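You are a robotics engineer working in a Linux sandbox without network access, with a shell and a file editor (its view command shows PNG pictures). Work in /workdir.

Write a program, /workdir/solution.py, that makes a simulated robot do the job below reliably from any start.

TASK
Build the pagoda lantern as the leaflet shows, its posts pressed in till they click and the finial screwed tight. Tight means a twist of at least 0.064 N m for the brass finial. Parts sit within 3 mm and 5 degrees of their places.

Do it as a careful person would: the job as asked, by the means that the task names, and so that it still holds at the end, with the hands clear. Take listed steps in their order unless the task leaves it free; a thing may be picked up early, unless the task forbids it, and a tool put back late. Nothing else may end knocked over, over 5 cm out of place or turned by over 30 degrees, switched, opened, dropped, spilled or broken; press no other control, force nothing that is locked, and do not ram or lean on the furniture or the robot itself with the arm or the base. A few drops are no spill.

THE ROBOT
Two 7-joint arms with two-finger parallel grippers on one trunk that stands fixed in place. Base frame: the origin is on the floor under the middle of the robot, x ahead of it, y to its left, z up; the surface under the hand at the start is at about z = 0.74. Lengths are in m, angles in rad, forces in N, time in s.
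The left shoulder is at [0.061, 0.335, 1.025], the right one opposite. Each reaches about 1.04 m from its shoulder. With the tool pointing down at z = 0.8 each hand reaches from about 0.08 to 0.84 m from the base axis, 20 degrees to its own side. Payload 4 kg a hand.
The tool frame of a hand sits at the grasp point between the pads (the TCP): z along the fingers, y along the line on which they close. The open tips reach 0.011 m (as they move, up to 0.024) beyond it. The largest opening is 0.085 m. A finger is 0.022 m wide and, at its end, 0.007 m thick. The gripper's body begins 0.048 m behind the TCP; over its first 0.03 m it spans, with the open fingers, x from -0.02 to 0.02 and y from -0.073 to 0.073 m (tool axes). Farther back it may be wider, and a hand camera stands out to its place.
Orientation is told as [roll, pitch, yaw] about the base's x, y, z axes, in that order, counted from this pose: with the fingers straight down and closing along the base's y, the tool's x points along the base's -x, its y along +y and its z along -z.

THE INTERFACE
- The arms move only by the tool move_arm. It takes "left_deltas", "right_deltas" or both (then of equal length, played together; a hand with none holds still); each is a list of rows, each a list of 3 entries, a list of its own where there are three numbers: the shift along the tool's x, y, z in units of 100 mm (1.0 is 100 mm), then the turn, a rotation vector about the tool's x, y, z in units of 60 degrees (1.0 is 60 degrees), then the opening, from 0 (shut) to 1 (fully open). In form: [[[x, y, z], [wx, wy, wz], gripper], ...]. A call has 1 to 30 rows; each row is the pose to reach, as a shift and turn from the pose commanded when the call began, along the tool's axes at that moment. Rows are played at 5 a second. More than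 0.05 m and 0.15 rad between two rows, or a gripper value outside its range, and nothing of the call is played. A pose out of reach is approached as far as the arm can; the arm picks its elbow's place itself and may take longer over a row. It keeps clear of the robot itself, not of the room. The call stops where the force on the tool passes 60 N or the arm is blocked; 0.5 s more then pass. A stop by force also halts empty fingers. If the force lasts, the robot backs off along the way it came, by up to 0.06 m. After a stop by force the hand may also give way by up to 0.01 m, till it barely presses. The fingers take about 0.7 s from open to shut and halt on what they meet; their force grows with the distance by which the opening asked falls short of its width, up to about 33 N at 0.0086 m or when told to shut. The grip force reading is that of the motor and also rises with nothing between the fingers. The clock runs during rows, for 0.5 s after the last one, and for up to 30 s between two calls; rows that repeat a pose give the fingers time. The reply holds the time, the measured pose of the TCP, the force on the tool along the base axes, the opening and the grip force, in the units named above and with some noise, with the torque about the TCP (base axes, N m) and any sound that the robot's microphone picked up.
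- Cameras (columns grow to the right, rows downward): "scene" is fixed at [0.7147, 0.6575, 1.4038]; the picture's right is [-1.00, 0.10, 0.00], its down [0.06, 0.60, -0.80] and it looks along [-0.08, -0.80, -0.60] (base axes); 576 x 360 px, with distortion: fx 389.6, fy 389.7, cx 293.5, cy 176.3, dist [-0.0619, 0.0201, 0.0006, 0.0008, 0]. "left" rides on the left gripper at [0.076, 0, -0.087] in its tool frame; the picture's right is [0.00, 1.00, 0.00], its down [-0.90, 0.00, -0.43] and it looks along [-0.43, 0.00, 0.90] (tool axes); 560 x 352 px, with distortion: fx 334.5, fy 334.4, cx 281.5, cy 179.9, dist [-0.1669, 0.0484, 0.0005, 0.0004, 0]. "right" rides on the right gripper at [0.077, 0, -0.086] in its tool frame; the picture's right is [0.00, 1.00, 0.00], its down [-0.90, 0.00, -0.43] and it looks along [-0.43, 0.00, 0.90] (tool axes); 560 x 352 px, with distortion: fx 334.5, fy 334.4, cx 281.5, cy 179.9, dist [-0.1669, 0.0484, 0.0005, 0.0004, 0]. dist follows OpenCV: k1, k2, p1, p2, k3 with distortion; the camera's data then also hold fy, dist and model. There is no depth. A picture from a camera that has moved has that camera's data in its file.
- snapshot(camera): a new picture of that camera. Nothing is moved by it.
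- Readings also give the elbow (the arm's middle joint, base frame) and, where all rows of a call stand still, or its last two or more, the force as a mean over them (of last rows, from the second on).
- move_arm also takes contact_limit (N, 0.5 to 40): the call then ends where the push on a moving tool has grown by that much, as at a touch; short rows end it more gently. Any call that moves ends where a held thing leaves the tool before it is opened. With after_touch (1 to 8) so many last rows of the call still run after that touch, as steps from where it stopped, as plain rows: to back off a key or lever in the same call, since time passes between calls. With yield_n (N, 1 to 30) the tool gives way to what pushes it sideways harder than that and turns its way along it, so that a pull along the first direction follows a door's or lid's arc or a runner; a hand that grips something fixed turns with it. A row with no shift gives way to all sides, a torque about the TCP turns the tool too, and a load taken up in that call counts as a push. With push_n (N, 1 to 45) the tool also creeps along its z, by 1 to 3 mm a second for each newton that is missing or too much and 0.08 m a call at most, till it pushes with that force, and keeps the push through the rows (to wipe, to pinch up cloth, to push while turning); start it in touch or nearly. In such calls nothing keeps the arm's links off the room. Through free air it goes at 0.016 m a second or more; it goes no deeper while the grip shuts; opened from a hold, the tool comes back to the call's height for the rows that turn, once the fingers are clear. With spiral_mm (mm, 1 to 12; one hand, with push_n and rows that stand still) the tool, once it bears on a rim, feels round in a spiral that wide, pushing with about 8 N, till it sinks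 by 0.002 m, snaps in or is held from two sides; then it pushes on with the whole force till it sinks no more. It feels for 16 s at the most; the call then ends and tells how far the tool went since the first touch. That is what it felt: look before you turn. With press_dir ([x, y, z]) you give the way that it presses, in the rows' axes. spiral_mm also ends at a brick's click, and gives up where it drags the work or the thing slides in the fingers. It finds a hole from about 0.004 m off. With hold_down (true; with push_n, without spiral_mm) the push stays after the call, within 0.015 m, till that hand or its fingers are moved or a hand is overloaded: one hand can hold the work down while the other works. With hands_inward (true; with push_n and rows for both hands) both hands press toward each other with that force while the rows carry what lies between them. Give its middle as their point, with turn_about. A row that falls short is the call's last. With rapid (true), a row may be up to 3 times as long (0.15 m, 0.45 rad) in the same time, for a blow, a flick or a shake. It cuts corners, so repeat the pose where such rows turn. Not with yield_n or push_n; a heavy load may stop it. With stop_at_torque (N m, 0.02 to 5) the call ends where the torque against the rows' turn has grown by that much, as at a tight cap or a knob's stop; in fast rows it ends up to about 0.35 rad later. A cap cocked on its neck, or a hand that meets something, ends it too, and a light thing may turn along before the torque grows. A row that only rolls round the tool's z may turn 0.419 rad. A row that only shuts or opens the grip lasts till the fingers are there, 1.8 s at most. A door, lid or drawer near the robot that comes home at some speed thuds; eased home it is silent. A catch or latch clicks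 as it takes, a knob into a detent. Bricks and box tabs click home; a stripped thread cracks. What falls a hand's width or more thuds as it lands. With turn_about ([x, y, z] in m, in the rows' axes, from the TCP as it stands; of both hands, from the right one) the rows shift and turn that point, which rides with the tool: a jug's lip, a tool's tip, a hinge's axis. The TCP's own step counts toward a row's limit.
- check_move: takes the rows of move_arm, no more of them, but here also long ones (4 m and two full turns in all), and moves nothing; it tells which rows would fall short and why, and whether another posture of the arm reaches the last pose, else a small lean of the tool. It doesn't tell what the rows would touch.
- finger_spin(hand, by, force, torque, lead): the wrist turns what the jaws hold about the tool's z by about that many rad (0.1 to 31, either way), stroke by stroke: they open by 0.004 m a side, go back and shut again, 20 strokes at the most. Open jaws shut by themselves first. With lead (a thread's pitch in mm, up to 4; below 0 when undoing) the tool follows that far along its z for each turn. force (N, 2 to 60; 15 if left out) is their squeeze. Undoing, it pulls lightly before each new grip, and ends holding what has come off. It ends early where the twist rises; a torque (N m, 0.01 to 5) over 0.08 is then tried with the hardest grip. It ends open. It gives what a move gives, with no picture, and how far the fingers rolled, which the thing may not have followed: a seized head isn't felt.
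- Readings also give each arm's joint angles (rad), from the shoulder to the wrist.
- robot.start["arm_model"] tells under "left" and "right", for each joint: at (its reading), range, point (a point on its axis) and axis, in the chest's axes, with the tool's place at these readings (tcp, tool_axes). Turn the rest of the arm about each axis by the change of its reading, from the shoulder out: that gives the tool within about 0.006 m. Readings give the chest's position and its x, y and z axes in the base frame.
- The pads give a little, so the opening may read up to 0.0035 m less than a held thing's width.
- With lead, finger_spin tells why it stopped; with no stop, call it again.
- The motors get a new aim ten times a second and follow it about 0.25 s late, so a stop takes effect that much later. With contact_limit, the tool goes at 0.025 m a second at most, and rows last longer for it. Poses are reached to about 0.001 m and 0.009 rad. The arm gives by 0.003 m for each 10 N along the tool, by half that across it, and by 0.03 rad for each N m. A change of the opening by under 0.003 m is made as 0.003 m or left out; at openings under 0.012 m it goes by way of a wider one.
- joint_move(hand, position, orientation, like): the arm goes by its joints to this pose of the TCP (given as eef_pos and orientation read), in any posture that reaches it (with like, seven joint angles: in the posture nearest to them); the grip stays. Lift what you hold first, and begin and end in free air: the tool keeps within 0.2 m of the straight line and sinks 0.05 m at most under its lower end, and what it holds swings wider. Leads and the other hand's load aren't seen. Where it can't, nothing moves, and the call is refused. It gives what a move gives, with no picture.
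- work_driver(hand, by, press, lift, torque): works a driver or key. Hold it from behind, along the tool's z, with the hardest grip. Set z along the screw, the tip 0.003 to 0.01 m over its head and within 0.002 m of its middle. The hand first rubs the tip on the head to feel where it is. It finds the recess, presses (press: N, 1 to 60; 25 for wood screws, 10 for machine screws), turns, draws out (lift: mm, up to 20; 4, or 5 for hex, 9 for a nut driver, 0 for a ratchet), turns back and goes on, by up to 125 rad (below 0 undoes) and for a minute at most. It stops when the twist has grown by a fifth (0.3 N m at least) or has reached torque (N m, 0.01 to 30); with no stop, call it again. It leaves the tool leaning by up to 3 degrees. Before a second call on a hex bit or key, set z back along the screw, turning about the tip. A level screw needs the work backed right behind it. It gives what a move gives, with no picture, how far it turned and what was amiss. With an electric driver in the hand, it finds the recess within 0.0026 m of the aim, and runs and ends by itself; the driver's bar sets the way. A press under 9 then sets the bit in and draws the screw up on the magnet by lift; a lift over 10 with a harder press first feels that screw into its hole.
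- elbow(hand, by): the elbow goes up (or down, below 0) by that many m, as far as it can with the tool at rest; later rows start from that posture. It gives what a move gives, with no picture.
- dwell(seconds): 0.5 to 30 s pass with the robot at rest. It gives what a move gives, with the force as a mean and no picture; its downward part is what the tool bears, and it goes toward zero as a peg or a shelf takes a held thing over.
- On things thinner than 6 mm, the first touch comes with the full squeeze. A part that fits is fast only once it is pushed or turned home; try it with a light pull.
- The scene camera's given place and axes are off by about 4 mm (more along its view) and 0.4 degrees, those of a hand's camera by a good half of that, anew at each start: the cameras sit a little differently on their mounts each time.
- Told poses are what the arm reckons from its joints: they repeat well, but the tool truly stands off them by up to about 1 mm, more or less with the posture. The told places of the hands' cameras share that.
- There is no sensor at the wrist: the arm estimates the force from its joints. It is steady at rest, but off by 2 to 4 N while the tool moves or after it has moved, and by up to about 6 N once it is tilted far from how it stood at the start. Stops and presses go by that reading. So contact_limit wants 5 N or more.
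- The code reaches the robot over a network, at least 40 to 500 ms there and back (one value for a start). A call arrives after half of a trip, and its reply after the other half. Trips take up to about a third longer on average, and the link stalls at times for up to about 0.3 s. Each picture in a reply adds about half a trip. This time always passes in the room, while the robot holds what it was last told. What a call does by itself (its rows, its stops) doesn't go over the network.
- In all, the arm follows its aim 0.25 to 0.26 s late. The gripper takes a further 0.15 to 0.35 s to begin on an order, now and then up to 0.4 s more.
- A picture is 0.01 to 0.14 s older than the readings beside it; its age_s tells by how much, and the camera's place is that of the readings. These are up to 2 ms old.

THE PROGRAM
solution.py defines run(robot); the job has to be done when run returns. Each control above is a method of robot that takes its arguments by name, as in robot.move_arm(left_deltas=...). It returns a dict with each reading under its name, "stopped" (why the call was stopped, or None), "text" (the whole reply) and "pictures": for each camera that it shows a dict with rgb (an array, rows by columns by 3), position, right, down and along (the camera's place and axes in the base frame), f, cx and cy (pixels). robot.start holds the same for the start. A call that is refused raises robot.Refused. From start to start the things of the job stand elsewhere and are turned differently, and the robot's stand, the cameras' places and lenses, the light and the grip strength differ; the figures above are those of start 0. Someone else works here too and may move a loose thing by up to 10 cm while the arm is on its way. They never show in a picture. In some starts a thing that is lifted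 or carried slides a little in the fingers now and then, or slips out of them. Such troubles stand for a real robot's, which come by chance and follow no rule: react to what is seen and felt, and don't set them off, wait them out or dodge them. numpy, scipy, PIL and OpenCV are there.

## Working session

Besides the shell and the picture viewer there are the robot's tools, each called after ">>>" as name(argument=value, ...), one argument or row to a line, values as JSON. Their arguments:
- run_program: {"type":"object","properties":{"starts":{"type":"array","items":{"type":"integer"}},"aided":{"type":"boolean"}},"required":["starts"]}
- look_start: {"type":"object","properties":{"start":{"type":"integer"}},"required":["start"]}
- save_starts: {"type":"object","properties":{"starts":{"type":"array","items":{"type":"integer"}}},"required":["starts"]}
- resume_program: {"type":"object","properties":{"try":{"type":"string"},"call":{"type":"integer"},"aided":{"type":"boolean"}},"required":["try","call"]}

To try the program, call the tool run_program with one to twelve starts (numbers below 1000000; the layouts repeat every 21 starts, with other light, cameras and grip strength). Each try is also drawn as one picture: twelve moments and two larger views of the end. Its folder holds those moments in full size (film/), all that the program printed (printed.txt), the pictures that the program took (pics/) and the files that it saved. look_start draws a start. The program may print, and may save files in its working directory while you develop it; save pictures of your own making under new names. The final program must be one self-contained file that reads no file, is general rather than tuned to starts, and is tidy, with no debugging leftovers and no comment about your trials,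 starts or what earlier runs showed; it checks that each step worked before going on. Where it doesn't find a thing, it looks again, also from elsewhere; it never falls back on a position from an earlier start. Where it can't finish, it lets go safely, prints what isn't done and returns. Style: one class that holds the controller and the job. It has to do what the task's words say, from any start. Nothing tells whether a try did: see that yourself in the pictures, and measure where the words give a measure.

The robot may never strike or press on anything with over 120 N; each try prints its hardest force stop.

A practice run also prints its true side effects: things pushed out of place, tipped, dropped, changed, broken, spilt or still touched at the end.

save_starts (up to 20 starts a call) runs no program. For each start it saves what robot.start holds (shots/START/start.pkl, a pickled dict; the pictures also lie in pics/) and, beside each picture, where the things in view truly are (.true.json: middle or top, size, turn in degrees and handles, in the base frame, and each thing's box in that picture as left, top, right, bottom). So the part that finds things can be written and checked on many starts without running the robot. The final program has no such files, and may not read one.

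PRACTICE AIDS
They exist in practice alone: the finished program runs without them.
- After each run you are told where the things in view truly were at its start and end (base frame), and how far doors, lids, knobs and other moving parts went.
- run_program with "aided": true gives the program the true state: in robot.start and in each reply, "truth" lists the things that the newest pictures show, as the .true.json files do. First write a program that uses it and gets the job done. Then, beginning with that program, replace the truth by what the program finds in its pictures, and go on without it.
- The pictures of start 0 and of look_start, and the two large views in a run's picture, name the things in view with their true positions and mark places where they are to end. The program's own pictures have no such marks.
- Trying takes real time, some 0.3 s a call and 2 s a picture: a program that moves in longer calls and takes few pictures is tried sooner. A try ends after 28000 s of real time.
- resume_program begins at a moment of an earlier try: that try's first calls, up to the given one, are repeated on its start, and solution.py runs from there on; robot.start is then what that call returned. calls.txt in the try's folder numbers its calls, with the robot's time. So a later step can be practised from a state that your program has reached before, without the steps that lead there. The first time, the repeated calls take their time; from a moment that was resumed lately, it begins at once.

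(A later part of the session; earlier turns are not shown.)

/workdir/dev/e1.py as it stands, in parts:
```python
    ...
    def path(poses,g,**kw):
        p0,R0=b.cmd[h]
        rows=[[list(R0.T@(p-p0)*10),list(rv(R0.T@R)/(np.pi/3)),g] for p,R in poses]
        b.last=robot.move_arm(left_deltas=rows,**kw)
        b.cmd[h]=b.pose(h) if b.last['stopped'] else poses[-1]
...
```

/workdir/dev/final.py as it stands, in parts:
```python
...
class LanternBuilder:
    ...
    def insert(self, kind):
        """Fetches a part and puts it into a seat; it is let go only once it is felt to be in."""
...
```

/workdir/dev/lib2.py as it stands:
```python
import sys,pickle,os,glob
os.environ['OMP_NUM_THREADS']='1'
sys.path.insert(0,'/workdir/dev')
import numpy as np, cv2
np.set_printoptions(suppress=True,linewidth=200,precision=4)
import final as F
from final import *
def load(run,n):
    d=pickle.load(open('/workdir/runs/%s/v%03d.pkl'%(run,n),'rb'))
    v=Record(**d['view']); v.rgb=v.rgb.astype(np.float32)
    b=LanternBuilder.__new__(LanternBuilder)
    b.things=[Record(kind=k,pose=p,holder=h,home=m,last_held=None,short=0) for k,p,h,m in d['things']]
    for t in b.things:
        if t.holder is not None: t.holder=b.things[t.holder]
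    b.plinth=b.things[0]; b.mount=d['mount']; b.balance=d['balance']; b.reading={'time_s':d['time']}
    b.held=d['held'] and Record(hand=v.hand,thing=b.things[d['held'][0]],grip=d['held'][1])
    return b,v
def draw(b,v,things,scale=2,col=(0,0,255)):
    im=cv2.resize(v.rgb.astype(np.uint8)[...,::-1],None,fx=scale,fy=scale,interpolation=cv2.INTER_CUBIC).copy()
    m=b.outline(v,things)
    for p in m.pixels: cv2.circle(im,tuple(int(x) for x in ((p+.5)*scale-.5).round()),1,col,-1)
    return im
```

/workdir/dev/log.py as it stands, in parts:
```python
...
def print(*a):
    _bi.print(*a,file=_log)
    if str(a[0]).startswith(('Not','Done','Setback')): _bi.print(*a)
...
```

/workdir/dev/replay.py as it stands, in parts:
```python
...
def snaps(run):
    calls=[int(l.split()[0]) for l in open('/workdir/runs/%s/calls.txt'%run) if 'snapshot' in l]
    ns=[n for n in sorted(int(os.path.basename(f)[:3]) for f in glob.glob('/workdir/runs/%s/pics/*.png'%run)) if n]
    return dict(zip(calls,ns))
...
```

```bash
cd /workdir && sed -n 1180,1519p solution.py
```

```text
            self.play(hand, [pose(*(0.8 * error)) @ self.aim[hand]] * 2)

    def descend(self, goal):
        """Lowers the held thing straight down till it bears, and tells how far that is above a goal."""
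        hand = self.held.hand
        self.feel(hand, raised(self.aim[hand], -self.shortfall(goal) - 0.006))
        return self.shortfall(goal)

    def shortfall(self, goal):
        return self.measured(self.held.hand)[2, 3] - (goal @ self.held.grip)[2, 3]

    def lower(self, goal, entry=0.0, snag=np.inf, push=6):
        """Lowers the held thing into a goal, feeling round at its mouth if need be; tells how far it stays above."""
        self.line_up(raised(goal, entry + self.held.rule.slide + 0.004))
        if self.descend(goal) > snag:
            self.push(self.held.hand, push, 5)
        if self.shortfall(goal) > snag:
            self.push(self.held.hand, push, 3, spiral_mm=5)
        for _ in range(2):
            if 0.015 < self.shortfall(goal) < entry - 0.015:
                self.descend(goal)
        return self.shortfall(goal)

    def set_down(self, goal):
        """Carries the held thing to a pose on the table or in its block, and leaves it there."""
        self.travel(self.held.hand, goal @ self.held.grip)
        if self.held.thing.kind in ("post", "pane") and upright(goal):
            self.lower(goal, 0.02, 0.009)
        else:
            self.lower(goal)
        self.let_go(goal)

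    def put_aside(self, thing, others):
        """Puts a thing down where it is easiest to get on from there among others; tells whether there is a way."""
        stopovers, later = self.stopovers(thing, others)
        plan = self.plan([thing], stopovers, self.things, later)
        if plan and self.take(plan):
            self.set_down(stopovers[plan.goal])
        return plan is not None

    def make_room(self, thing):
        """Puts aside a loose part, or the roof, that keeps the hands from a thing; tells whether it could."""
        room = Record(kind="fingers", pose=pose(*middle(thing)[:2], TABLE))
        for part in self.things:
            others = [other for other in self.things if other is not part]
            free = part.kind == "roof" or (part.kind in PARTS and part.holder is None)
            near = 0 < np.hypot(*(middle(part) - middle(thing))[:2]) < 0.17
            if free and near and self.plan([thing], thing.pose[None], others):
                return self.put_aside(part, others + [room])
        return False

    def fetch(self, kind):
        """Takes a part in a grip that suits a free seat, by way of the table if need be, and tells that seat."""
        for _ in range(8):
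            parts = self.loose(kind, self.things)
            strays = [part for part in parts if part.holder is None]
            plan = self.next_plan(strays or parts, self.things)
            if strays and (plan is None or (plan.cost > STOPOVER + 1 and kind == "votive")):
                if self.put_aside(strays[0], [other for other in self.things if other is not strays[0]]):
                    continue
                if plan is None and kind != "finial" and self.make_room(strays[0]):
                    continue
            if plan is None and all(np.linalg.norm(middle(stray) - middle(self.plinth)) > 0.12 for stray in strays):
                plan = self.next_plan(parts, self.things)
            if plan is None:
                break
            if kind == "roof":
                self.confirm(self.plinth, self.view_of(plan.hand, self.plinth))
            if self.take(plan):
                return plan.seat
        raise Setback(f"the hands can't bring the {kind} to its place")

    def look_over(self, seat):
        self.travel(self.held.hand, self.plinth.pose @ seat @ self.held.grip)
        return self.look(self.held.hand)

    def aim_at(self, seat):
        """Carries the held part above a seat, looks at both, and tells where that seat truly is.

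        A pane that isn't seen as it was gripped may hang from the very fingertips, and is gripped anew first.
        """
        kind = self.held.thing.kind
        view = self.look_over(seat)
        if kind == "pane" and not self.locate(self.held.thing, [view], FLAT_ON_PADS, 0.003, 0.6):
            view = self.regrip_pane(seat)
        if kind in ("votive", "roof", "finial"):
            self.gauge(view, may_have_slid=True)
        if kind == "finial":
            roof = next(thing for thing in self.things if thing.kind == "roof")
            self.confirm(roof, view)
            return pose(*(roof.pose[:2, 3] - self.plinth.pose[:2, 3])) @ self.plinth.pose @ seat
        if kind != "roof":
            self.confirm(self.plinth, view)
        return self.plinth.pose @ seat

    def sound_post(self, goal):
        """Touches the plinth beside a socket with the held post, to learn how far it has slid in the fingers."""
        beside = pose(*0.25 * (self.plinth.pose[:2, 3] - goal[:2, 3]), PARTS["post"].entry) @ goal
        self.move(self.held.hand, raised(self.aim[self.held.hand], 0.025), 0.01)
        self.held.grip = pose(z=self.lower(beside)) @ self.held.grip

    def gauge_swing(self, view):
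        """Measures in a picture how far the held post has swung about the line on which the fingers close."""
        post, pads = self.held.thing, view.tool @ pose(z=fingertip(GRIPS["post"].width) - PAD)
        swung = pads @ pose(lean=np.arange(-12, 13) / 60) @ np.linalg.inv(pads) @ post.pose
        self.best_fit(post, swung, [view], IN_PLACE, 0.002)
        self.held.grip = np.linalg.inv(post.pose) @ view.tool

    def regrip_pane(self, seat):
        """Stands the held pane on the table, and takes it square and at its full depth again.

        The jaws open during a push, so that they sink round the pane before it can topple. The pane is then
        carried back above its seat and measured there in a picture, which is returned.
        """
        held, hand = self.held, self.held.hand
        others = [thing for thing in self.things if thing is not held.thing]
        places = pose(*self.spots(others, 4).T[:, :, None], TABLE, np.arange(16) * np.pi / 8).reshape(-1, 4, 4)
        place = places[self.handling(GRIPS["pane"], places, held.grip[None], others)[HANDS.index(hand)].argmin()]
        rule, held.rule = held.rule, copy(held.rule)
        held.rule.slide += GRIPS["pane"].slide
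        self.travel(hand, place @ held.grip)
        self.descend(place)
        self.push(hand, 6, 3)
        held.origin, held.holder, self.opening[hand] = place, None, PANE_PLAY
        self.push(hand, 6, 5)
        self.jaws(hand, 0.0)
        self.jaws(hand, PANE_PLAY)
        self.trim(hand, 1.0)
        self.move(hand, place @ held.grip, 0.005)
        self.jaws(hand, 0.0)
        held.grip, held.rule = np.linalg.inv(place) @ self.measured(hand), rule
        view = self.look_over(seat)
        self.locate(held.thing, [view], 3 * FLAT_ON_PADS)
        held.grip = np.linalg.inv(held.thing.pose) @ view.tool
        return view

    def insert(self, kind):
        """Fetches a part and puts it into a seat; it is let go only once it is felt to be in."""
        seat, rule = self.fetch(kind), PARTS[kind]
        part = self.held.thing
        for _ in range(4):
            goal = self.aim_at(seat)
            self.clicked = False
            short = self.lower(goal, rule.entry, rule.snag, rule.push)
            if -0.004 < short < rule.short or self.clicked:
                part.holder, part.home = self.plinth, kind == "post" and self.clicked
                part.short = THREAD_LENGTH if kind == "finial" else short
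                self.let_go(goal)
                return
            if kind == "post":
                self.sound_post(self.plinth.pose @ seat)
                self.travel(self.held.hand, raised(self.held.origin, 0.02) @ self.held.grip)
                self.gauge_swing(self.look(self.held.hand))
            elif kind == "pane":
                self.regrip_pane(seat)
        raise Setback(f"the {kind} doesn't go into its place")

    def press(self, part, forces):
        """Presses on a part's top with shut fingers, harder until it clicks; tells how far it stood too high."""
        top = placed(part.pose, np.array([[0, 0, BOXES[part.kind][0][3]]]))[0]
        yaws = np.arange(-6, 7) / 4
        if part.kind == "pane":
            yaws = yaw_of(part.pose) + np.array([-0.7, 0.0, 0.7, np.pi - 0.7, np.pi, np.pi + 0.7])
        yaw, lean = (a.ravel() for a in np.meshgrid(yaws, [0.0, 0.15, 0.25, 0.35, 0.45]))
        tip = pose(np.where(lean > 0, PAD - 0.001, 0.0), 0.0, -fingertip(0.0))
        hand, target = self.easiest(tool(*top, yaw, lean) @ tip, [other for other in self.things if other is not part])
        self.travel(hand, raised(target, 0.02 if part.kind == "post" else 0.05), 0.0)
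        self.clicked = False
        self.feel(hand, raised(target, -0.008), 6.0, 0.003)
        height = self.measured(hand)[2, 3] - target[2, 3]
        for force in forces:
            if height > -0.004 and not self.clicked:
                self.push(hand, force, 6)
        give = GIVE * abs(self.reading[hand + "_contact_force"][2])
        self.move(hand, raised(target, max(height, 0) + give + 0.02), 0.01)
        self.trim(hand, 1.0)
        if height < -0.004:
            part.holder = None
            raise Setback(f"the {part.kind} is not in its place")
        return height

    # ---------------------------------------------------------------- the steps of the job

    def bring_plinth_into_reach(self):
        """Slides the empty plinth a little by its ring if one of its sides is out of reach."""
        if self.rehearse(self.plinth.pose)[0] < 4.5:
            return
        for place in self.plinth_places()[:25]:
            if self.plan([self.plinth], place[None], self.things) and self.rehearse(place)[0] < 4:
                break
        else:
            return
        for _ in range(3):
            plan = self.plan([self.plinth], place[None], self.things)
            if plan and self.take(plan):
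                self.move(plan.hand, raised(self.aim[plan.hand], 0.002))
                self.move(plan.hand, raised(place @ self.held.grip, 0.002), 0.005)
                self.feel(plan.hand, raised(place @ self.held.grip, -0.001))
                self.let_go(place)
                self.confirm(self.plinth, self.look(plan.hand))
                if self.rehearse(self.plinth.pose)[0] < 6:
                    return

    def stand_finial(self):
        """Stands the finial up where the finished lantern won't be in the way of the hand."""
        finial = self.loose("finial", self.things)[0]
        for _ in range(6):
            later = [thing for thing in self.rehearse(self.plinth.pose)[1] if thing.kind != "finial"]
            ready = upright(finial.pose) and self.plan([finial], self.plinth.pose @ seats("finial")[0], later)
            if ready or not (self.put_aside(finial, later) or self.make_room(finial)):
                return

    def finish_post(self, post):
        """Presses a post in till it clicks."""
        self.press(post, (15, 25, 35, 45))
        if not self.clicked:
            raise Setback("a post doesn't click")

    def finish_pane(self, pane):
        """Checks a pane, and pushes it down its grooves if it was let go above its seat."""
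        self.finish_resting(pane)
        if pane.short > 0.002 and not any(self.press(pane, (8,)) < 0.002 for _ in range(3)):
            raise Setback("a pane doesn't go down its grooves")

    def finish_finial(self, finial):
        """Runs the finial down in strokes about its own axis, for which the tool may lean, and tightens it."""
        rule, stroke = GRIPS["finial"], 1.05
        hand = self.nearest_hand(finial)
        facing = self.bearing(hand, finial.pose)

        def grip(yaw, lean):
            point = finial.pose[:3, 3] + rule.height * UP
            return tool(*point, facing + yaw, lean) @ pose(z=PAD - fingertip(rule.width))

        def least_lean(yaws, rise):
            for lean in np.arange(13) / 20:
                if np.isfinite(self.strain(hand, raised(grip(yaws, lean), rise))).all():
                    return lean
            raise Setback("the finial is out of reach")

        def turn(yaw, lean, **options):
            now = tool_numbers(self.aim[hand], facing)[3:5] - (facing, 0)
            count = int(np.hypot(yaw - now[0], lean - now[1]) / 0.13) + 1
            first, *others = grip(*np.linspace(now, (yaw, lean), count + 1)[1:].T)
            return self.play(hand, [*self.line(hand, self.aim[hand], first), *others], **options)

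        lean = max(least_lean(np.array([-stroke, stroke]), 0.01), least_lean(0.0, 0.05))
        self.travel(hand, raised(grip(0.0, lean), 0.045), rule.gap)
        self.confirm(finial, self.look(hand))
        self.move(hand, raised(grip(0.0, lean), 0.04))
        self.feel(hand, grip(0.0, lean), 7.0)
        for _ in range(50):
            turn(stroke, lean)
            self.trim(hand, 0.5)
            if self.jaws(hand, 0.021) < 0.0235:
                finial.holder = None
                raise Setback("the finial is off its stud")
            stopped = turn(-stroke, lean, stop_at_torque=0.15)
            advance = (stroke + facing - tool_numbers(self.aim[hand], facing)[3]) * THREAD_PITCH / (2 * np.pi)
            finial.pose = raised(finial.pose, -np.clip(finial.short, 0, advance))
            finial.short -= advance
            self.jaws(hand, rule.gap)
            if finial.short < THREAD_PITCH * (0.5 if stopped else -0.1):
                turn(0.0, least_lean(0.0, 0.0))
                if self.tighten(hand) and self.tighten(hand):
                    break
        else:
            raise Setback("the finial doesn't come tight")
        turn(0.0, lean)
        self.move(hand, raised(grip(0.0, lean), 0.045))
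        if not self.locate(finial, [self.look(hand)]):
            raise Setback("the tightened finial is not seen in its place")

    def tighten(self, hand):
        """Twists the finial on, and tells whether it stood firm against more than the twist wanted."""
        stopped = self.call("finger_spin", hand=hand, by=0.7, lead=THREAD_PITCH * 1e3, torque=TIGHT)
        self.aim[hand] = self.measured(hand)
        return stopped and "torque asked for" in self.reading["stopped"]

    def finish_resting(self, part):
        """Checks from nearby that a part is seen in its place."""
        hand = min(HANDS, key=lambda hand: distance(self.aim[hand], part.pose))
        near = np.hypot(*(self.aim[hand] - part.pose)[:2, 3]) < 0.04
        self.confirm(part, self.look(hand) if near else self.view_of(self.nearest_hand(part), part))

    def assemble(self):
        """Goes on with the leaflet's steps from wherever the lantern has got to."""
        if len(self.group(self.plinth)) == 1:
            self.bring_plinth_into_reach()
        if self.loose("finial", self.things):
            self.stand_finial()
        finishes = {"post": self.finish_post, "pane": self.finish_pane, "finial": self.finish_finial}
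        for kind in PARTS:
            while not all(thing.home for thing in self.things if thing.kind == kind):
                part = next((part for part in self.group(self.plinth) if part.kind == kind and not part.home), None)
                if part is None:
                    self.insert(kind)
                else:
                    finishes.get(kind, self.finish_resting)(part)
                    part.home = True

    def free_hands(self):
        """Puts back what is held or, failing that, sets it down where it is."""
        held = self.held
        if held:
            try:
                self.set_down(held.origin)
                held.thing.holder = held.holder
            finally:
                if self.held:
                    self.descend(held.origin)
                    self.let_go(self.measured(held.hand) @ np.linalg.inv(held.grip))

    def undone(self):
        return [thing.kind for thing in self.things if thing.kind in PARTS and not thing.home]

    def build(self):
        """Does the job, looking the table over anew after each setback, and leaves the hands empty and clear."""
        setbacks = []
        while self.undone() and setbacks.count(len(self.undone())) < PATIENCE:
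            try:
                if self.bare is None:
                    for hand in HANDS:
                        self.swing(hand, self.rest_pose(hand))
                self.free_hands()
                self.survey(len(setbacks))
                self.assemble()
            except (Setback, self.robot.Refused) as trouble:
                print("Setback:", trouble)
                setbacks.append(len(self.undone()))
        for step in (self.free_hands, lambda: self.rest("left"), lambda: self.rest("right")):
            try:
                step()
            except (Setback, self.robot.Refused) as trouble:
                print("Setback:", trouble)
        print("Not done: " + ", ".join(self.undone()) if self.undone() else "Done: the lantern is built.")


def run(robot):
    LanternBuilder(robot).build()
```

```bash
cd /workdir; ls runs | tail -80
```

```text
041_start9
042_start140
042_start147
043_start140
044_start150
044_start151
044_start152
044_start153
044_start154
044_start155
044_start156
044_start157
044_start158
044_start159
044_start160
044_start161
045_start151
046_start151
047_start151
048_start151
049_start151
050_start162
050_start163
050_start164
050_start165
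050_start166
050_start167
050_start168
050_start169
050_start170
050_start171
050_start172
050_start173
051_start174
051_start175
051_start176
051_start177
051_start178
051_start179
051_start180
051_start181
051_start182
051_start183
051_start184
051_start185
052_start174
052_start175
052_start181
052_start185
053_start181
054_start181
055_start181
056_start91
057_start54
058_start140
059_start185
060_start190
060_start191
060_start192
060_start194
060_start196
060_start198
060_start200
060_start201
060_start205
060_start206
060_start207
060_start209
061_start210
061_start211
061_start212
061_start213
061_start214
061_start215
061_start216
061_start217
061_start218
061_start219
061_start220
061_start221
```

```bash
cd /workdir && grep -l "slipped" runs/*/printed.txt | while read f; do echo "$f: $(grep -h -E 'slipped' $f | sed 's/Setback: //' | tr '\n' ';') => $(grep -h -E '^(Done|Not done)' $f)"; done | cut -c1-220
```

```text
runs/020_start11/printed.txt: the post slipped out of the fingers; => Done: the lantern is built.
runs/020_start12/printed.txt: the votive slipped out of the fingers;the votive slipped out of the fingers; => Done: the lantern is built.
runs/020_start3/printed.txt: the pane slipped out of the fingers; => Done: the lantern is built.
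runs/020_start8/printed.txt: the post slipped out of the fingers;the post slipped out of the fingers; => Not done: roof, votive, finial, post, pane, pane, pane, pane
runs/021_start14/printed.txt: Setback the pane slipped out of the fingers;Setback the post slipped out of the fingers;Setback the votive slipped out of the fingers;Setback the roof slipped out of the fingers; => 
runs/021_start15/printed.txt: Setback the pane slipped out of the fingers;Setback the post slipped out of the fingers;Setback the votive slipped out of the fingers;Setback the roof slipped out of the fingers; => 
runs/021_start16/printed.txt: Setback the pane slipped out of the fingers;Setback the post slipped out of the fingers;Setback the votive slipped out of the fingers;Setback the roof slipped out of the fingers; => 
runs/021_start17/printed.txt: Setback the pane slipped out of the fingers;Setback the post slipped out of the fingers;Setback the votive slipped out of the fingers;Setback the roof slipped out of the fingers; => 
runs/021_start18/printed.txt: Setback the pane slipped out of the fingers;Setback the post slipped out of the fingers;Setback the votive slipped out of the fingers;Setback the roof slipped out of the fingers; => 
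runs/021_start19/printed.txt: Setback the pane slipped out of the fingers;Setback the post slipped out of the fingers;Setback the votive slipped out of the fingers;Setback the roof slipped out of the fingers; => 
runs/021_start21/printed.txt: Setback the pane slipped out of the fingers;Setback the post slipped out of the fingers;Setback the votive slipped out of the fingers;Setback the roof slipped out of the fingers; => 
runs/021_start22/printed.txt: Setback the pane slipped out of the fingers;Setback the post slipped out of the fingers;Setback the votive slipped out of the fingers;Setback the roof slipped out of the fingers; => 
runs/021_start23/printed.txt: Setback the pane slipped out of the fingers;Setback the post slipped out of the fingers;Setback the votive slipped out of the fingers;Setback the roof slipped out of the fingers; => 
runs/021_start25/printed.txt: Setback the pane slipped out of the fingers;Setback the post slipped out of the fingers;Setback the votive slipped out of the fingers;Setback the roof slipped out of the fingers; => 
runs/021_start26/printed.txt: Setback the pane slipped out of the fingers;Setback the post slipped out of the fingers;Setback the votive slipped out of the fingers;Setback the roof slipped out of the fingers; => 
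runs/021_start27/printed.txt: Setback the pane slipped out of the fingers;Setback the post slipped out of the fingers;Setback the votive slipped out of the fingers;Setback the roof slipped out of the fingers; => 
runs/023_start16/printed.txt: the pane slipped out of the fingers;the pane slipped out of the fingers;the roof slipped out of the fingers; => Done: the lantern is built.
runs/023_start39/printed.txt: the finial slipped out of the fingers;the pane slipped out of the fingers; => Done: the lantern is built.
runs/023_start40/printed.txt: the votive slipped out of the fingers;the votive slipped out of the fingers; => Done: the lantern is built.
runs/024_start42/printed.txt: the finial slipped out of the fingers;the finial slipped out of the fingers;the post slipped out of the fingers;the post slipped out of the fingers;the votive slipped out of the fingers;the 
runs/024_start43/printed.txt: the post slipped out of the fingers; => Not done: roof, votive, finial, post, post, pane, pane, pane, pane
runs/024_start44/printed.txt: the post slipped out of the fingers; => Not done: roof, votive, finial, post, pane, pane, pane, pane
runs/024_start45/printed.txt: the post slipped out of the fingers;the post slipped out of the fingers; => Not done: roof, votive, finial, post, post, pane, pane, pane, pane
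runs/024_start46/printed.txt: the post slipped out of the fingers; => Not done: roof, votive, finial, post, pane, pane, pane, pane
runs/024_start47/printed.txt: the post slipped out of the fingers; => Not done: roof, votive, finial, post, post, pane, pane, pane, pane
runs/024_start49/printed.txt: the post slipped out of the fingers; => Not done: roof, votive, finial, post, pane, pane, pane, pane
runs/025_start43/printed.txt: the post slipped out of the fingers;the post slipped out of the fingers;the post slipped out of the fingers;the votive slipped out of the fingers;the roof slipped out of the fingers; => Not 
runs/025_start45/printed.txt: the post slipped out of the fingers;the post slipped out of the fingers;the votive slipped out of the fingers; => Not done: roof, votive, finial, pane, pane, pane, pane
runs/025_start46/printed.txt: the post slipped out of the fingers;the votive slipped out of the fingers;the pane slipped out of the fingers;the pane slipped out of the fingers; => Not done: roof, finial, pane, pane
runs/025_start48/printed.txt: the votive slipped out of the fingers; => Not done: roof, votive, finial, pane, pane, pane, pane
runs/025_start49/printed.txt: the post slipped out of the fingers;the votive slipped out of the fingers;the roof slipped out of the fingers; => Not done: roof, finial
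runs/025_start50/printed.txt: the finial slipped out of the fingers;the post slipped out of the fingers;the votive slipped out of the fingers;the roof slipped out of the fingers; => Done: the lantern is built.
runs/025_start51/printed.txt: the post slipped out of the fingers; => Not done: roof, votive, finial, post, post, post, pane, pane, pane, pane
runs/025_start52/printed.txt: the post slipped out of the fingers;the votive slipped out of the fingers; => Not done: roof, votive, finial, pane, pane, pane, pane
runs/025_start53/printed.txt: the post slipped out of the fingers;the votive slipped out of the fingers; => Not done: roof, votive, finial, pane, pane, pane, pane
runs/026_start54/printed.txt: the post slipped out of the fingers;the pane slipped out of the fingers; => Not done: roof, finial, pane
runs/026_start55/printed.txt: the votive slipped out of the fingers; => Done: the lantern is built.
runs/026_start60/printed.txt: the finial slipped out of the fingers; => Done: the lantern is built.
runs/026_start65/printed.txt: the post slipped out of the fingers; => Done: the lantern is built.
runs/027_start67/printed.txt: the post slipped out of the fingers;the pane slipped out of the fingers; => Done: the lantern is built.
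runs/027_start68/printed.txt: the finial slipped out of the fingers; => Done: the lantern is built.
runs/027_start78/printed.txt: the post slipped out of the fingers;the votive slipped out of the fingers; => Done: the lantern is built.
runs/029_start70/printed.txt: the finial slipped out of the fingers;the post slipped out of the fingers; => Not done: roof, votive, finial, post, post, pane, pane, pane, pane
runs/030_start70/printed.txt: the post slipped out of the fingers; => Not done: roof, votive, finial, post, post, post, post, pane, pane, pane, pane
runs/031_start79/printed.txt: the votive slipped out of the fingers; => Done: the lantern is built.
runs/031_start91/printed.txt: the pane slipped out of the fingers; => Not done: roof, finial, pane, pane, pane
runs/031_start92/printed.txt: the votive slipped out of the fingers; => Done: the lantern is built.
runs/034_start119/printed.txt: the finial slipped out of the fingers;the finial slipped out of the fingers; => Done: the lantern is built.
runs/035_start126/printed.txt: the pane slipped out of the fingers; => Done: the lantern is built.
runs/035_start131/printed.txt: the post slipped out of the fingers;the finial slipped out of the fingers; => Done: the lantern is built.
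runs/035_start132/printed.txt: the post slipped out of the fingers;the pane slipped out of the fingers; => Done: the lantern is built.
runs/035_start137/printed.txt: the finial slipped out of the fingers; => Done: the lantern is built.
runs/037_start11/printed.txt: the finial slipped out of the fingers; => Done: the lantern is built.
runs/038_start139/printed.txt: the finial slipped out of the fingers; => Done: the lantern is built.
runs/038_start140/printed.txt: the finial slipped out of the fingers;the finial slipped out of the fingers; => Done: the lantern is built.
runs/038_start145/printed.txt: the post slipped out of the fingers; => Done: the lantern is built.
runs/038_start147/printed.txt: the finial slipped out of the fingers; => Not done: finial
runs/038_start149/printed.txt: the finial slipped out of the fingers; => Done: the lantern is built.
runs/042_start140/printed.txt: the post slipped out of the fingers;the pane slipped out of the fingers; => Not done: roof, finial, pane, pane
runs/042_start147/printed.txt: the votive slipped out of the fingers; => Done: the lantern is built.
runs/044_start150/printed.txt: the post slipped out of the fingers; => Done: the lantern is built.
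runs/044_start151/printed.txt: the pane slipped out of the fingers; => Not done: roof, finial, pane, pane
runs/044_start158/printed.txt: the finial slipped out of the fingers; => Done: the lantern is built.
runs/044_start159/printed.txt: the votive slipped out of the fingers; => Done: the lantern is built.
runs/050_start162/printed.txt: the roof slipped out of the fingers; => Done: the lantern is built.
runs/050_start164/printed.txt: the finial slipped out of the fingers; => Done: the lantern is built.
runs/050_start166/printed.txt: the post slipped out of the fingers; => Done: the lantern is built.
runs/050_start167/printed.txt: the pane slipped out of the fingers; => Done: the lantern is built.
runs/051_start174/printed.txt: the post slipped out of the fingers; => Not done: roof, votive, finial, post, post, pane, pane, pane, pane
runs/051_start175/printed.txt: the finial slipped out of the fingers; => Not done: finial
runs/051_start179/printed.txt: the finial slipped out of the fingers; => Done: the lantern is built.
runs/051_start180/printed.txt: the votive slipped out of the fingers; => Done: the lantern is built.
runs/051_start181/printed.txt: the pane slipped out of the fingers; => Not done: roof, finial, pane, pane, pane, pane
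runs/051_start182/printed.txt: the votive slipped out of the fingers; => Done: the lantern is built.
runs/051_start185/printed.txt: the finial slipped out of the fingers; => Not done: finial
runs/052_start175/printed.txt: the finial slipped out of the fingers;the finial slipped out of the fingers; => Done: the lantern is built.
runs/052_start185/printed.txt: the finial slipped out of the fingers; => Done: the lantern is built.
runs/054_start181/printed.txt: Setback the pane slipped out of the fingers; => 
runs/059_start185/printed.txt: the post slipped out of the fingers; => Done: the lantern is built.
runs/060_start194/printed.txt: the finial slipped out of the fingers;the finial slipped out of the fingers; => Done: the lantern is built.
runs/060_start196/printed.txt: the finial slipped out of the fingers;the votive slipped out of the fingers;the roof slipped out of the fingers;the roof slipped out of the fingers; => Done: the lantern is built.
runs/060_start207/printed.txt: the roof slipped out of the fingers; => Done: the lantern is built.
runs/061_start210/printed.txt: the pane slipped out of the fingers; => Not done: roof, finial, pane, pane
runs/061_start213/printed.txt: the pane slipped out of the fingers; => Not done: roof, finial, pane, pane, pane
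```

```bash
cd /workdir && ls runs/061_start213 runs/061_start213/film; cat runs/061_start213/printed.txt; grep -n "left the tool\|slipped" runs/061_start213/calls.txt | head; wc -l runs/061_start213/calls.txt; sed -n 175,215p runs/061_start213/calls.txt | cut -c1-260
```

```text
runs/061_start213:
calls.txt
film
film.png
pics
printed.txt
solution.py

runs/061_start213/film:
00_0s.png
01_27s.png
02_56s.png
03_77s.png
04_133s.png
05_178s.png
06_226s.png
07_285s.png
08_354s.png
09_414s.png
10_517s.png
11_615s.png
Setback: the pane slipped out of the fingers
Setback: the pane is not to be seen
Setback: the pane is not to be seen
Setback: the pane is not to be seen
Setback: the pane is not to be seen
Setback: the pane is not to be seen
Setback: the pane is not to be seen
Not done: roof, finial, pane, pane, pane
287 runs/061_start213/calls.txt
175 379.0 s snapshot
176 381.8 s move_arm
177 384.7 s move_arm
178 386.9 s move_arm
179 387.1 s snapshot
180 389.8 s move_arm
181 389.9 s snapshot
182 393.2 s move_arm
183 393.4 s snapshot
184 396.1 s move_arm
185 396.2 s snapshot
186 398.7 s move_arm
187 402.9 s move_arm
188 405.1 s move_arm
189 405.2 s snapshot
190 407.9 s move_arm
191 408.0 s snapshot
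192 411.3 s move_arm
193 411.4 s snapshot
194 414.1 s move_arm
195 414.2 s snapshot
196 422.9 s move_arm
197 423.0 s snapshot
198 425.7 s move_arm
199 425.9 s snapshot
200 429.1 s move_arm
201 429.2 s snapshot
202 431.9 s move_arm
203 432.1 s snapshot
204 434.9 s move_arm
205 439.6 s move_arm
206 439.7 s snapshot
207 442.4 s move_arm
208 442.5 s snapshot
209 445.8 s move_arm
210 445.9 s snapshot
211 448.6 s move_arm
212 448.7 s snapshot
213 456.9 s move_arm
214 457.0 s snapshot
215 459.7 s move_arm
```

```bash
cd /workdir && cat runs/061_start210/printed.txt; sed -n 200,222p runs/061_start210/calls.txt | cut -c1-260; cat dev/replay.py; cat dev/mkresume2.py; cat dev/log.py
```

```text
Setback: the pane slipped out of the fingers
Setback: the pane is not to be seen
Setback: the pane is not to be seen
Setback: the pane is not to be seen
Setback: the pane is not to be seen
Setback: the pane is not to be seen
Setback: the pane is not to be seen
Not done: roof, finial, pane, pane
200 463.2 s move_arm
201 463.4 s snapshot
202 464.8 s move_arm
203 465.9 s move_arm
204 466.9 s move_arm
205 471.6 s move_arm
206 475.8 s move_arm
207 477.5 s move_arm
208 479.0 s move_arm
209 479.2 s snapshot
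210 484.2 s move_arm
211 484.4 s snapshot
212 485.7 s move_arm
213 488.8 s move_arm
214 490.7 s move_arm
215 490.9 s snapshot
216 493.8 s move_arm
217 496.7 s move_arm
218 499.0 s move_arm
219 499.2 s snapshot
220 502.0 s move_arm
221 502.2 s snapshot
222 505.6 s move_arm
"""views rebuilt from the pictures of a clean run, with the calibration of a logging run of the same start"""
import sys,json; sys.path.insert(0,'/workdir/dev')
from lib2 import *
from t_same import mk
def builder(logrun,state='state016.pk'):
    b=mk(F,'/workdir/runs/%s/%s'%(logrun,state)); b0,_=load(logrun,17); b.mount=b0.mount; b.balance=b0.balance; b.rig={}
    for n in (1,8):
        _,v=load(logrun,n); b.rig[v.hand]=np.linalg.inv(v.told)@v.tool
    return b
def view(b,run,n,opening=0.085):
    f=glob.glob('/workdir/runs/%s/pics/%03d_*.json'%(run,n))[0]; p=json.load(open(f)); hand=f.split('_')[-1][:-5]
    lens=np.array([[p['f'],0,p['cx']],[0,p['fy'],p['cy']],[0,0,1]]); told=told_camera(p)
    return Record(hand=hand,rgb=cv2.imread(f[:-4]+'png')[...,::-1].astype(np.float32),told=told,lens=lens,distortion=np.array(p['dist'],float),opening=opening,tool=told@b.rig[hand],n=n,truth=[])

def snaps(run):
    calls=[int(l.split()[0]) for l in open('/workdir/runs/%s/calls.txt'%run) if 'snapshot' in l]
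    ns=[n for n in sorted(int(os.path.basename(f)[:3]) for f in glob.glob('/workdir/runs/%s/pics/*.png'%run)) if n]
    return dict(zip(calls,ns))
def from_pics(run):
    """a builder calibrated, and with all things found, from the first 16 pictures of a clean run"""
    cache='/tmp/fp_%s.pkl'%run
    if os.path.exists(cache): return pickle.load(open(cache,'rb'))
    b=builder('060_start190'); b.things=kit(); b.plinth=b.things[0]; b.mount={}; b.balance={}; b.bare=None
    ns=list(snaps(run).values()); V=[view(b,run,n) for n in ns[:16]]
    b.views_round=lambda h,t:[v for v in V[8:] if v.hand==h]
    b.calibrate(V[:8]); print([b.seek(t,V[:8]) for t in b.things]); b.map_table(V[:8]); del b.views_round
    pickle.dump(b,open(cache,'wb')); return b
"""usage: mkresume2.py logrun 'python lines that set up s' [nbuild]  -> dev/resume_tail.py ; first state of a logging run, nothing held"""
import sys,base64,zlib; sys.path.insert(0,'/workdir/dev')
from replay import *
b=builder(sys.argv[1])
S=dict(things=[(t.kind,t.pose,None if t.holder is None else [o is t.holder for o in b.things].index(True),t.home) for t in b.things],mount=b.mount,balance=b.balance,rig=b.rig,clutter=b.clutter,bare=b.bare,shoulder=b.shoulder)
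open('/workdir/dev/resume_tail.py','w').write('''
import base64,zlib
_ST=_pk.loads(zlib.decompress(base64.b64decode(%r)))
def _init(s,robot):
    S=_ST; s.robot=robot; s.reading=robot.start; s.shoulder=S['shoulder']; s.aim={h:s.measured(h) for h in HANDS}
    s.opening={h:min(max(s.reading[h+'_opening'],0.0),FULL_OPENING) for h in HANDS}
    s.rig=S['rig']; s.mount=S['mount']; s.balance=S['balance']; s.reach=REACH; s.clicked=False; s.held=None
    s.things=[Record(kind=k,pose=p,holder=h,home=m,last_held=None,short=0) for k,p,h,m in S['things']]
    for t in s.things:
        if t.holder is not None: t.holder=s.things[t.holder]
    s.plinth=s.things[0]; s.clutter=S['clutter']; s.bare=S['bare']
    %s
LanternBuilder.__init__=_init
'''%(base64.b64encode(zlib.compress(pickle.dumps(S))),sys.argv[2].replace('\n','\n    ')))


import pickle as _pk, time as _tm, builtins as _bi
_log=open('log.txt','w',buffering=1); _S=Record(n=0,truth=[],b=None,depth=0)
np.set_printoptions(suppress=True,linewidth=200)
def print(*a):
    _bi.print(*a,file=_log)
    if str(a[0]).startswith(('Not','Done','Setback')): _bi.print(*a)
def _wrap(name,show):
    f=getattr(LanternBuilder,name)
    def g(self,*a,**k):
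        _S.b=self; r=f(self,*a,**k); s=show(self,r,*a,**k)
        if s: print('%6.1f'%self.reading['time_s'],name,s)
        return r
    setattr(LanternBuilder,name,g)
def _call(self,r,control,**k):
    if control=='snapshot': return
    x=[l[:110] for l in self.reading['text'].split('\n') if not l.startswith(('left_','right_','left j','right j','chest','time_s')) and 'changed by as much' not in l and 'grown by' not in l]
    return x and control+' '+str(x)
_wrap('call',_call)
_q=open('q.txt','w',buffering=1)
def _cq(s,r,control,**k):
    h=k.get('hand') or k.get('camera') or ('left' if 'left_deltas' in k else 'right')
    _bi.print(h,s.reading['time_s'],*s.reading[h+'_joint angles'],*tool_numbers(s.measured(h)).round(4),s.reading[h+'_opening'],*s.reading[h+'_contact_force'],file=_q)
_wrap('call',_cq)
_NAMES={'lantern plinth':'plinth','grooved post':'post','post block':'post block','fretwork pane':'pane','pane block':'pane block','pink votive':'votive','pagoda roof':'roof','brass finial':'finial'}
class _Robot:
    def __init__(s,r): s._r=r
    def __getattr__(s,n): return getattr(s._r,n)
    def snapshot(s,**k):
        r=s._r.snapshot(**k); _S.truth=r.get('truth') or []; return r
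def _look(s,v,hand):
    _S.n+=1; v.n=_S.n; v.truth=_S.truth
    _pk.dump(dict(view={**vars(v),'rgb':v.rgb.astype(np.uint8)},time=s.reading['time_s'],mount=dict(s.mount),balance=dict(s.balance),
      things=[(t.kind,t.pose,None if t.holder is None else [o is t.holder for o in s.things].index(True),t.home) for t in s.things],
      held=s.held and ([o is s.held.thing for o in s.things].index(True),s.held.grip)),open('v%03d.pkl'%_S.n,'wb'))
_wrap('look',_look)
def _err(t,views):
    c=placed(t.pose,np.array([[0,0,BOXES[t.kind][-1][3]/2]]))[0]
    ts=[x for v in views for x in v.truth if _NAMES.get(x['name'])==t.kind]
    if not ts: return ''
    x=min(ts,key=lambda x:np.linalg.norm(c-x['centre'])); return 'err %s tilt %s'%(((c-x['centre'])*1e3).round(1),x['tilt'])
_fit=LanternBuilder.fit
def _f(s,t,views,slack,*a,**k):
    b=t.pose; q=_fit(s,t,views,slack,*a,**k)
    if (q>0.3 or len(views)==1) and slack is not ANYHOW: print('%6.1f'%s.reading['time_s'],'  fit v%d'%views[-1].n,t.kind,'q %.2f'%q,'d',((t.pose[:3,3]-b[:3,3])*1e3).round(1),_err(t,views))
    return q
LanternBuilder.fit=_f
_wrap('calibrate',lambda s,r,v:' '.join('%s %s %s'%(h,(s.mount[h][:3,3]*1e3).round(1),(Rotation.from_matrix(s.mount[h][:3,:3]).as_rotvec()*1e3).round(1)) for h in HANDS))
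def _map(s,r,v):
    h=s.heights(s.things); im=np.dstack([np.clip((h-TABLE)*1700,0,255),s.bare*120,(s.clutter>TABLE)*160]).astype(np.uint8); cv2.imwrite('map%03d.png'%_S.n,im[::-1,::-1])
    _pk.dump(dict(things=[(t.kind,t.pose,None if t.holder is None else [o is t.holder for o in s.things].index(True),t.home) for t in s.things],clutter=s.clutter,bare=s.bare,shoulder=s.shoulder),open('state%03d.pk'%_S.n,'wb'))
    return 'cpu %.0f'%_tm.process_time()
_wrap('map_table',_map)
_wrap('take',lambda s,r,p:'%s %s %s cost %.1f %s op %.4f cpu %.0f'%(p.thing.kind,p.hand,r,p.cost,tool_numbers(s.aim[p.hand]).round(3).tolist(),s.reading[p.hand+'_opening'],_tm.process_time()))
_wrap('descend',lambda s,r,g:'short %.1f off %s'%(r*1e3,(((s.measured(s.held.hand)@np.linalg.inv(s.held.grip))[:2,3]-g[:2,3])*1e3).round(1)))
_wrap('lower',lambda s,r,*a,**k:'%s short %.1f %s'%(s.held.thing.kind,r*1e3,tool_numbers(s.aim[s.held.hand]).round(3).tolist()))
_wrap('press',lambda s,r,p,*a:'%s height %.1f %s'%(p.kind,r*1e3,s.clicked))
_wrap('push',lambda s,r,h,f,*a,**k:'%s F %s'%(f,s.reading[h+'_contact_force']))
_wrap('put_aside',lambda s,r,t,*a:'%s -> %s %s up %.2f'%(t.kind,r,t.pose[:3,3].round(3),t.pose[2,2]))
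_wrap('bring_plinth_into_reach',lambda s,r:'%s %.2f cpu %.0f'%(s.plinth.pose[:3,3].round(3),yaw_of(s.plinth.pose),_tm.process_time()))
_wrap('unwind',lambda s,r,h:'%s q %s'%(h,s.reading[h+'_joint angles']))
_wrap('pin_down',lambda s,r,t,v:'%s %.2f up %.2f %s %s'%(t.kind,r,t.pose[2,2],middle(t).round(3),_err(t,v)))
_wrap('find',lambda s,r,t,v:s.bare is not None and '%s %s'%(t.kind,r))
_run=run
def run(robot):
    try: _run(_Robot(robot))
    except Exception:
        import traceback; print(traceback.format_exc()); _bi.print('CRASH',traceback.format_exc()[-300:])
_wrap('regrip_pane',lambda s,r,*a:'op %s'%s.reading[s.held.hand+'_opening'])
```

```bash
cd /workdir && sed -n 140,176p runs/061_start213/calls.txt | tr '\n' ';'; echo; python3 - <<'E'
import sys; sys.path.insert(0,'dev')
from replay import *
print(snaps('061_start213'))
E
cat dev/mont.py | head -30
```

```text
140 316.3 s move_arm;141 318.1 s move_arm;142 318.2 s snapshot;143 319.4 s move_arm;144 321.8 s move_arm;145 323.4 s move_arm;146 323.6 s snapshot;147 327.5 s move_arm;148 327.6 s snapshot;149 329.6 s move_arm;150 332.1 s move_arm;151 333.7 s move_arm;152 335.1 s move_arm;153 335.2 s snapshot;154 340.7 s move_arm;155 342.3 s move_arm;156 342.4 s snapshot;157 343.8 s move_arm;158 347.0 s move_arm;159 348.9 s move_arm;160 349.0 s snapshot;161 353.9 s move_arm;162 354.0 s snapshot;163 355.4 s move_arm;164 356.5 s move_arm;165 361.1 s move_arm;166 365.1 s move_arm;167 366.8 s move_arm;168 368.2 s move_arm;169 368.3 s snapshot;170 372.9 s move_arm;171 373.1 s snapshot;172 374.3 s move_arm;173 377.3 s move_arm;174 378.9 s move_arm;175 379.0 s snapshot;176 381.8 s move_arm;
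{4: 6, 6: 9, 8: 11, 10: 14, 13: 18, 15: 20, 17: 23, 19: 25, 21: 28, 23: 30, 25: 33, 27: 35, 32: 42, 34: 45, 36: 47, 38: 50, 42: 55, 46: 60, 57: 74, 61: 78, 63: 81, 77: 97, 81: 102, 83: 104, 99: 123, 103: 127, 105: 129, 119: 145, 123: 149, 125: 152, 142: 171, 146: 175, 148: 177, 153: 183, 156: 186, 160: 190, 162: 193, 169: 200, 171: 203, 175: 207, 179: 211, 181: 213, 183: 216, 185: 218, 189: 222, 191: 224, 193: 226, 195: 229, 197: 231, 199: 233, 201: 235, 203: 237, 206: 241, 208: 243, 210: 245, 212: 247, 214: 249, 216: 251, 218: 254, 220: 256, 223: 259, 225: 261, 227: 263, 229: 265, 231: 268, 233: 270, 235: 272, 240: 277, 243: 281, 245: 283, 247: 285, 249: 287, 251: 289, 253: 291, 255: 293, 257: 296, 260: 299, 262: 301, 264: 303, 266: 305, 268: 307, 270: 310, 272: 312, 274: 314, 277: 317, 279: 319, 281: 321, 286: 327}
import cv2,numpy as np,sys
# usage: mont.py out scale cols [rot] files...
out=sys.argv[1]; sc=float(sys.argv[2]); cols=int(sys.argv[3]); fs=sys.argv[4:]
rot=fs[0]=='rot'
if rot: fs=fs[1:]
ims=[]
for f in fs:
    im=cv2.imread(f)
    if rot: im=im[::-1,::-1].copy()
    im=cv2.resize(im,None,fx=sc,fy=sc,interpolation=cv2.INTER_CUBIC if sc>=1 else cv2.INTER_AREA)
    if ims and im.shape!=ims[0].shape: im=cv2.resize(im,ims[0].shape[1::-1])
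    cv2.putText(im,f.split('/')[-1][:-4],(5,16),0,0.5,(0,0,255),1); ims.append(im)
while len(ims)%cols: ims.append(np.zeros_like(ims[0]))
cv2.imwrite(out,np.vstack([np.hstack(ims[i:i+cols]) for i in range(0,len(ims),cols)]))
```

```bash
cd /workdir && P=runs/061_start213/pics; python3 dev/mont.py view/a.png 1.3 2 $P/203_*.png $P/207_*.png $P/211_*.png $P/213_*.png $P/216_*.png $P/218_*.png
```

```text
(no output)
```

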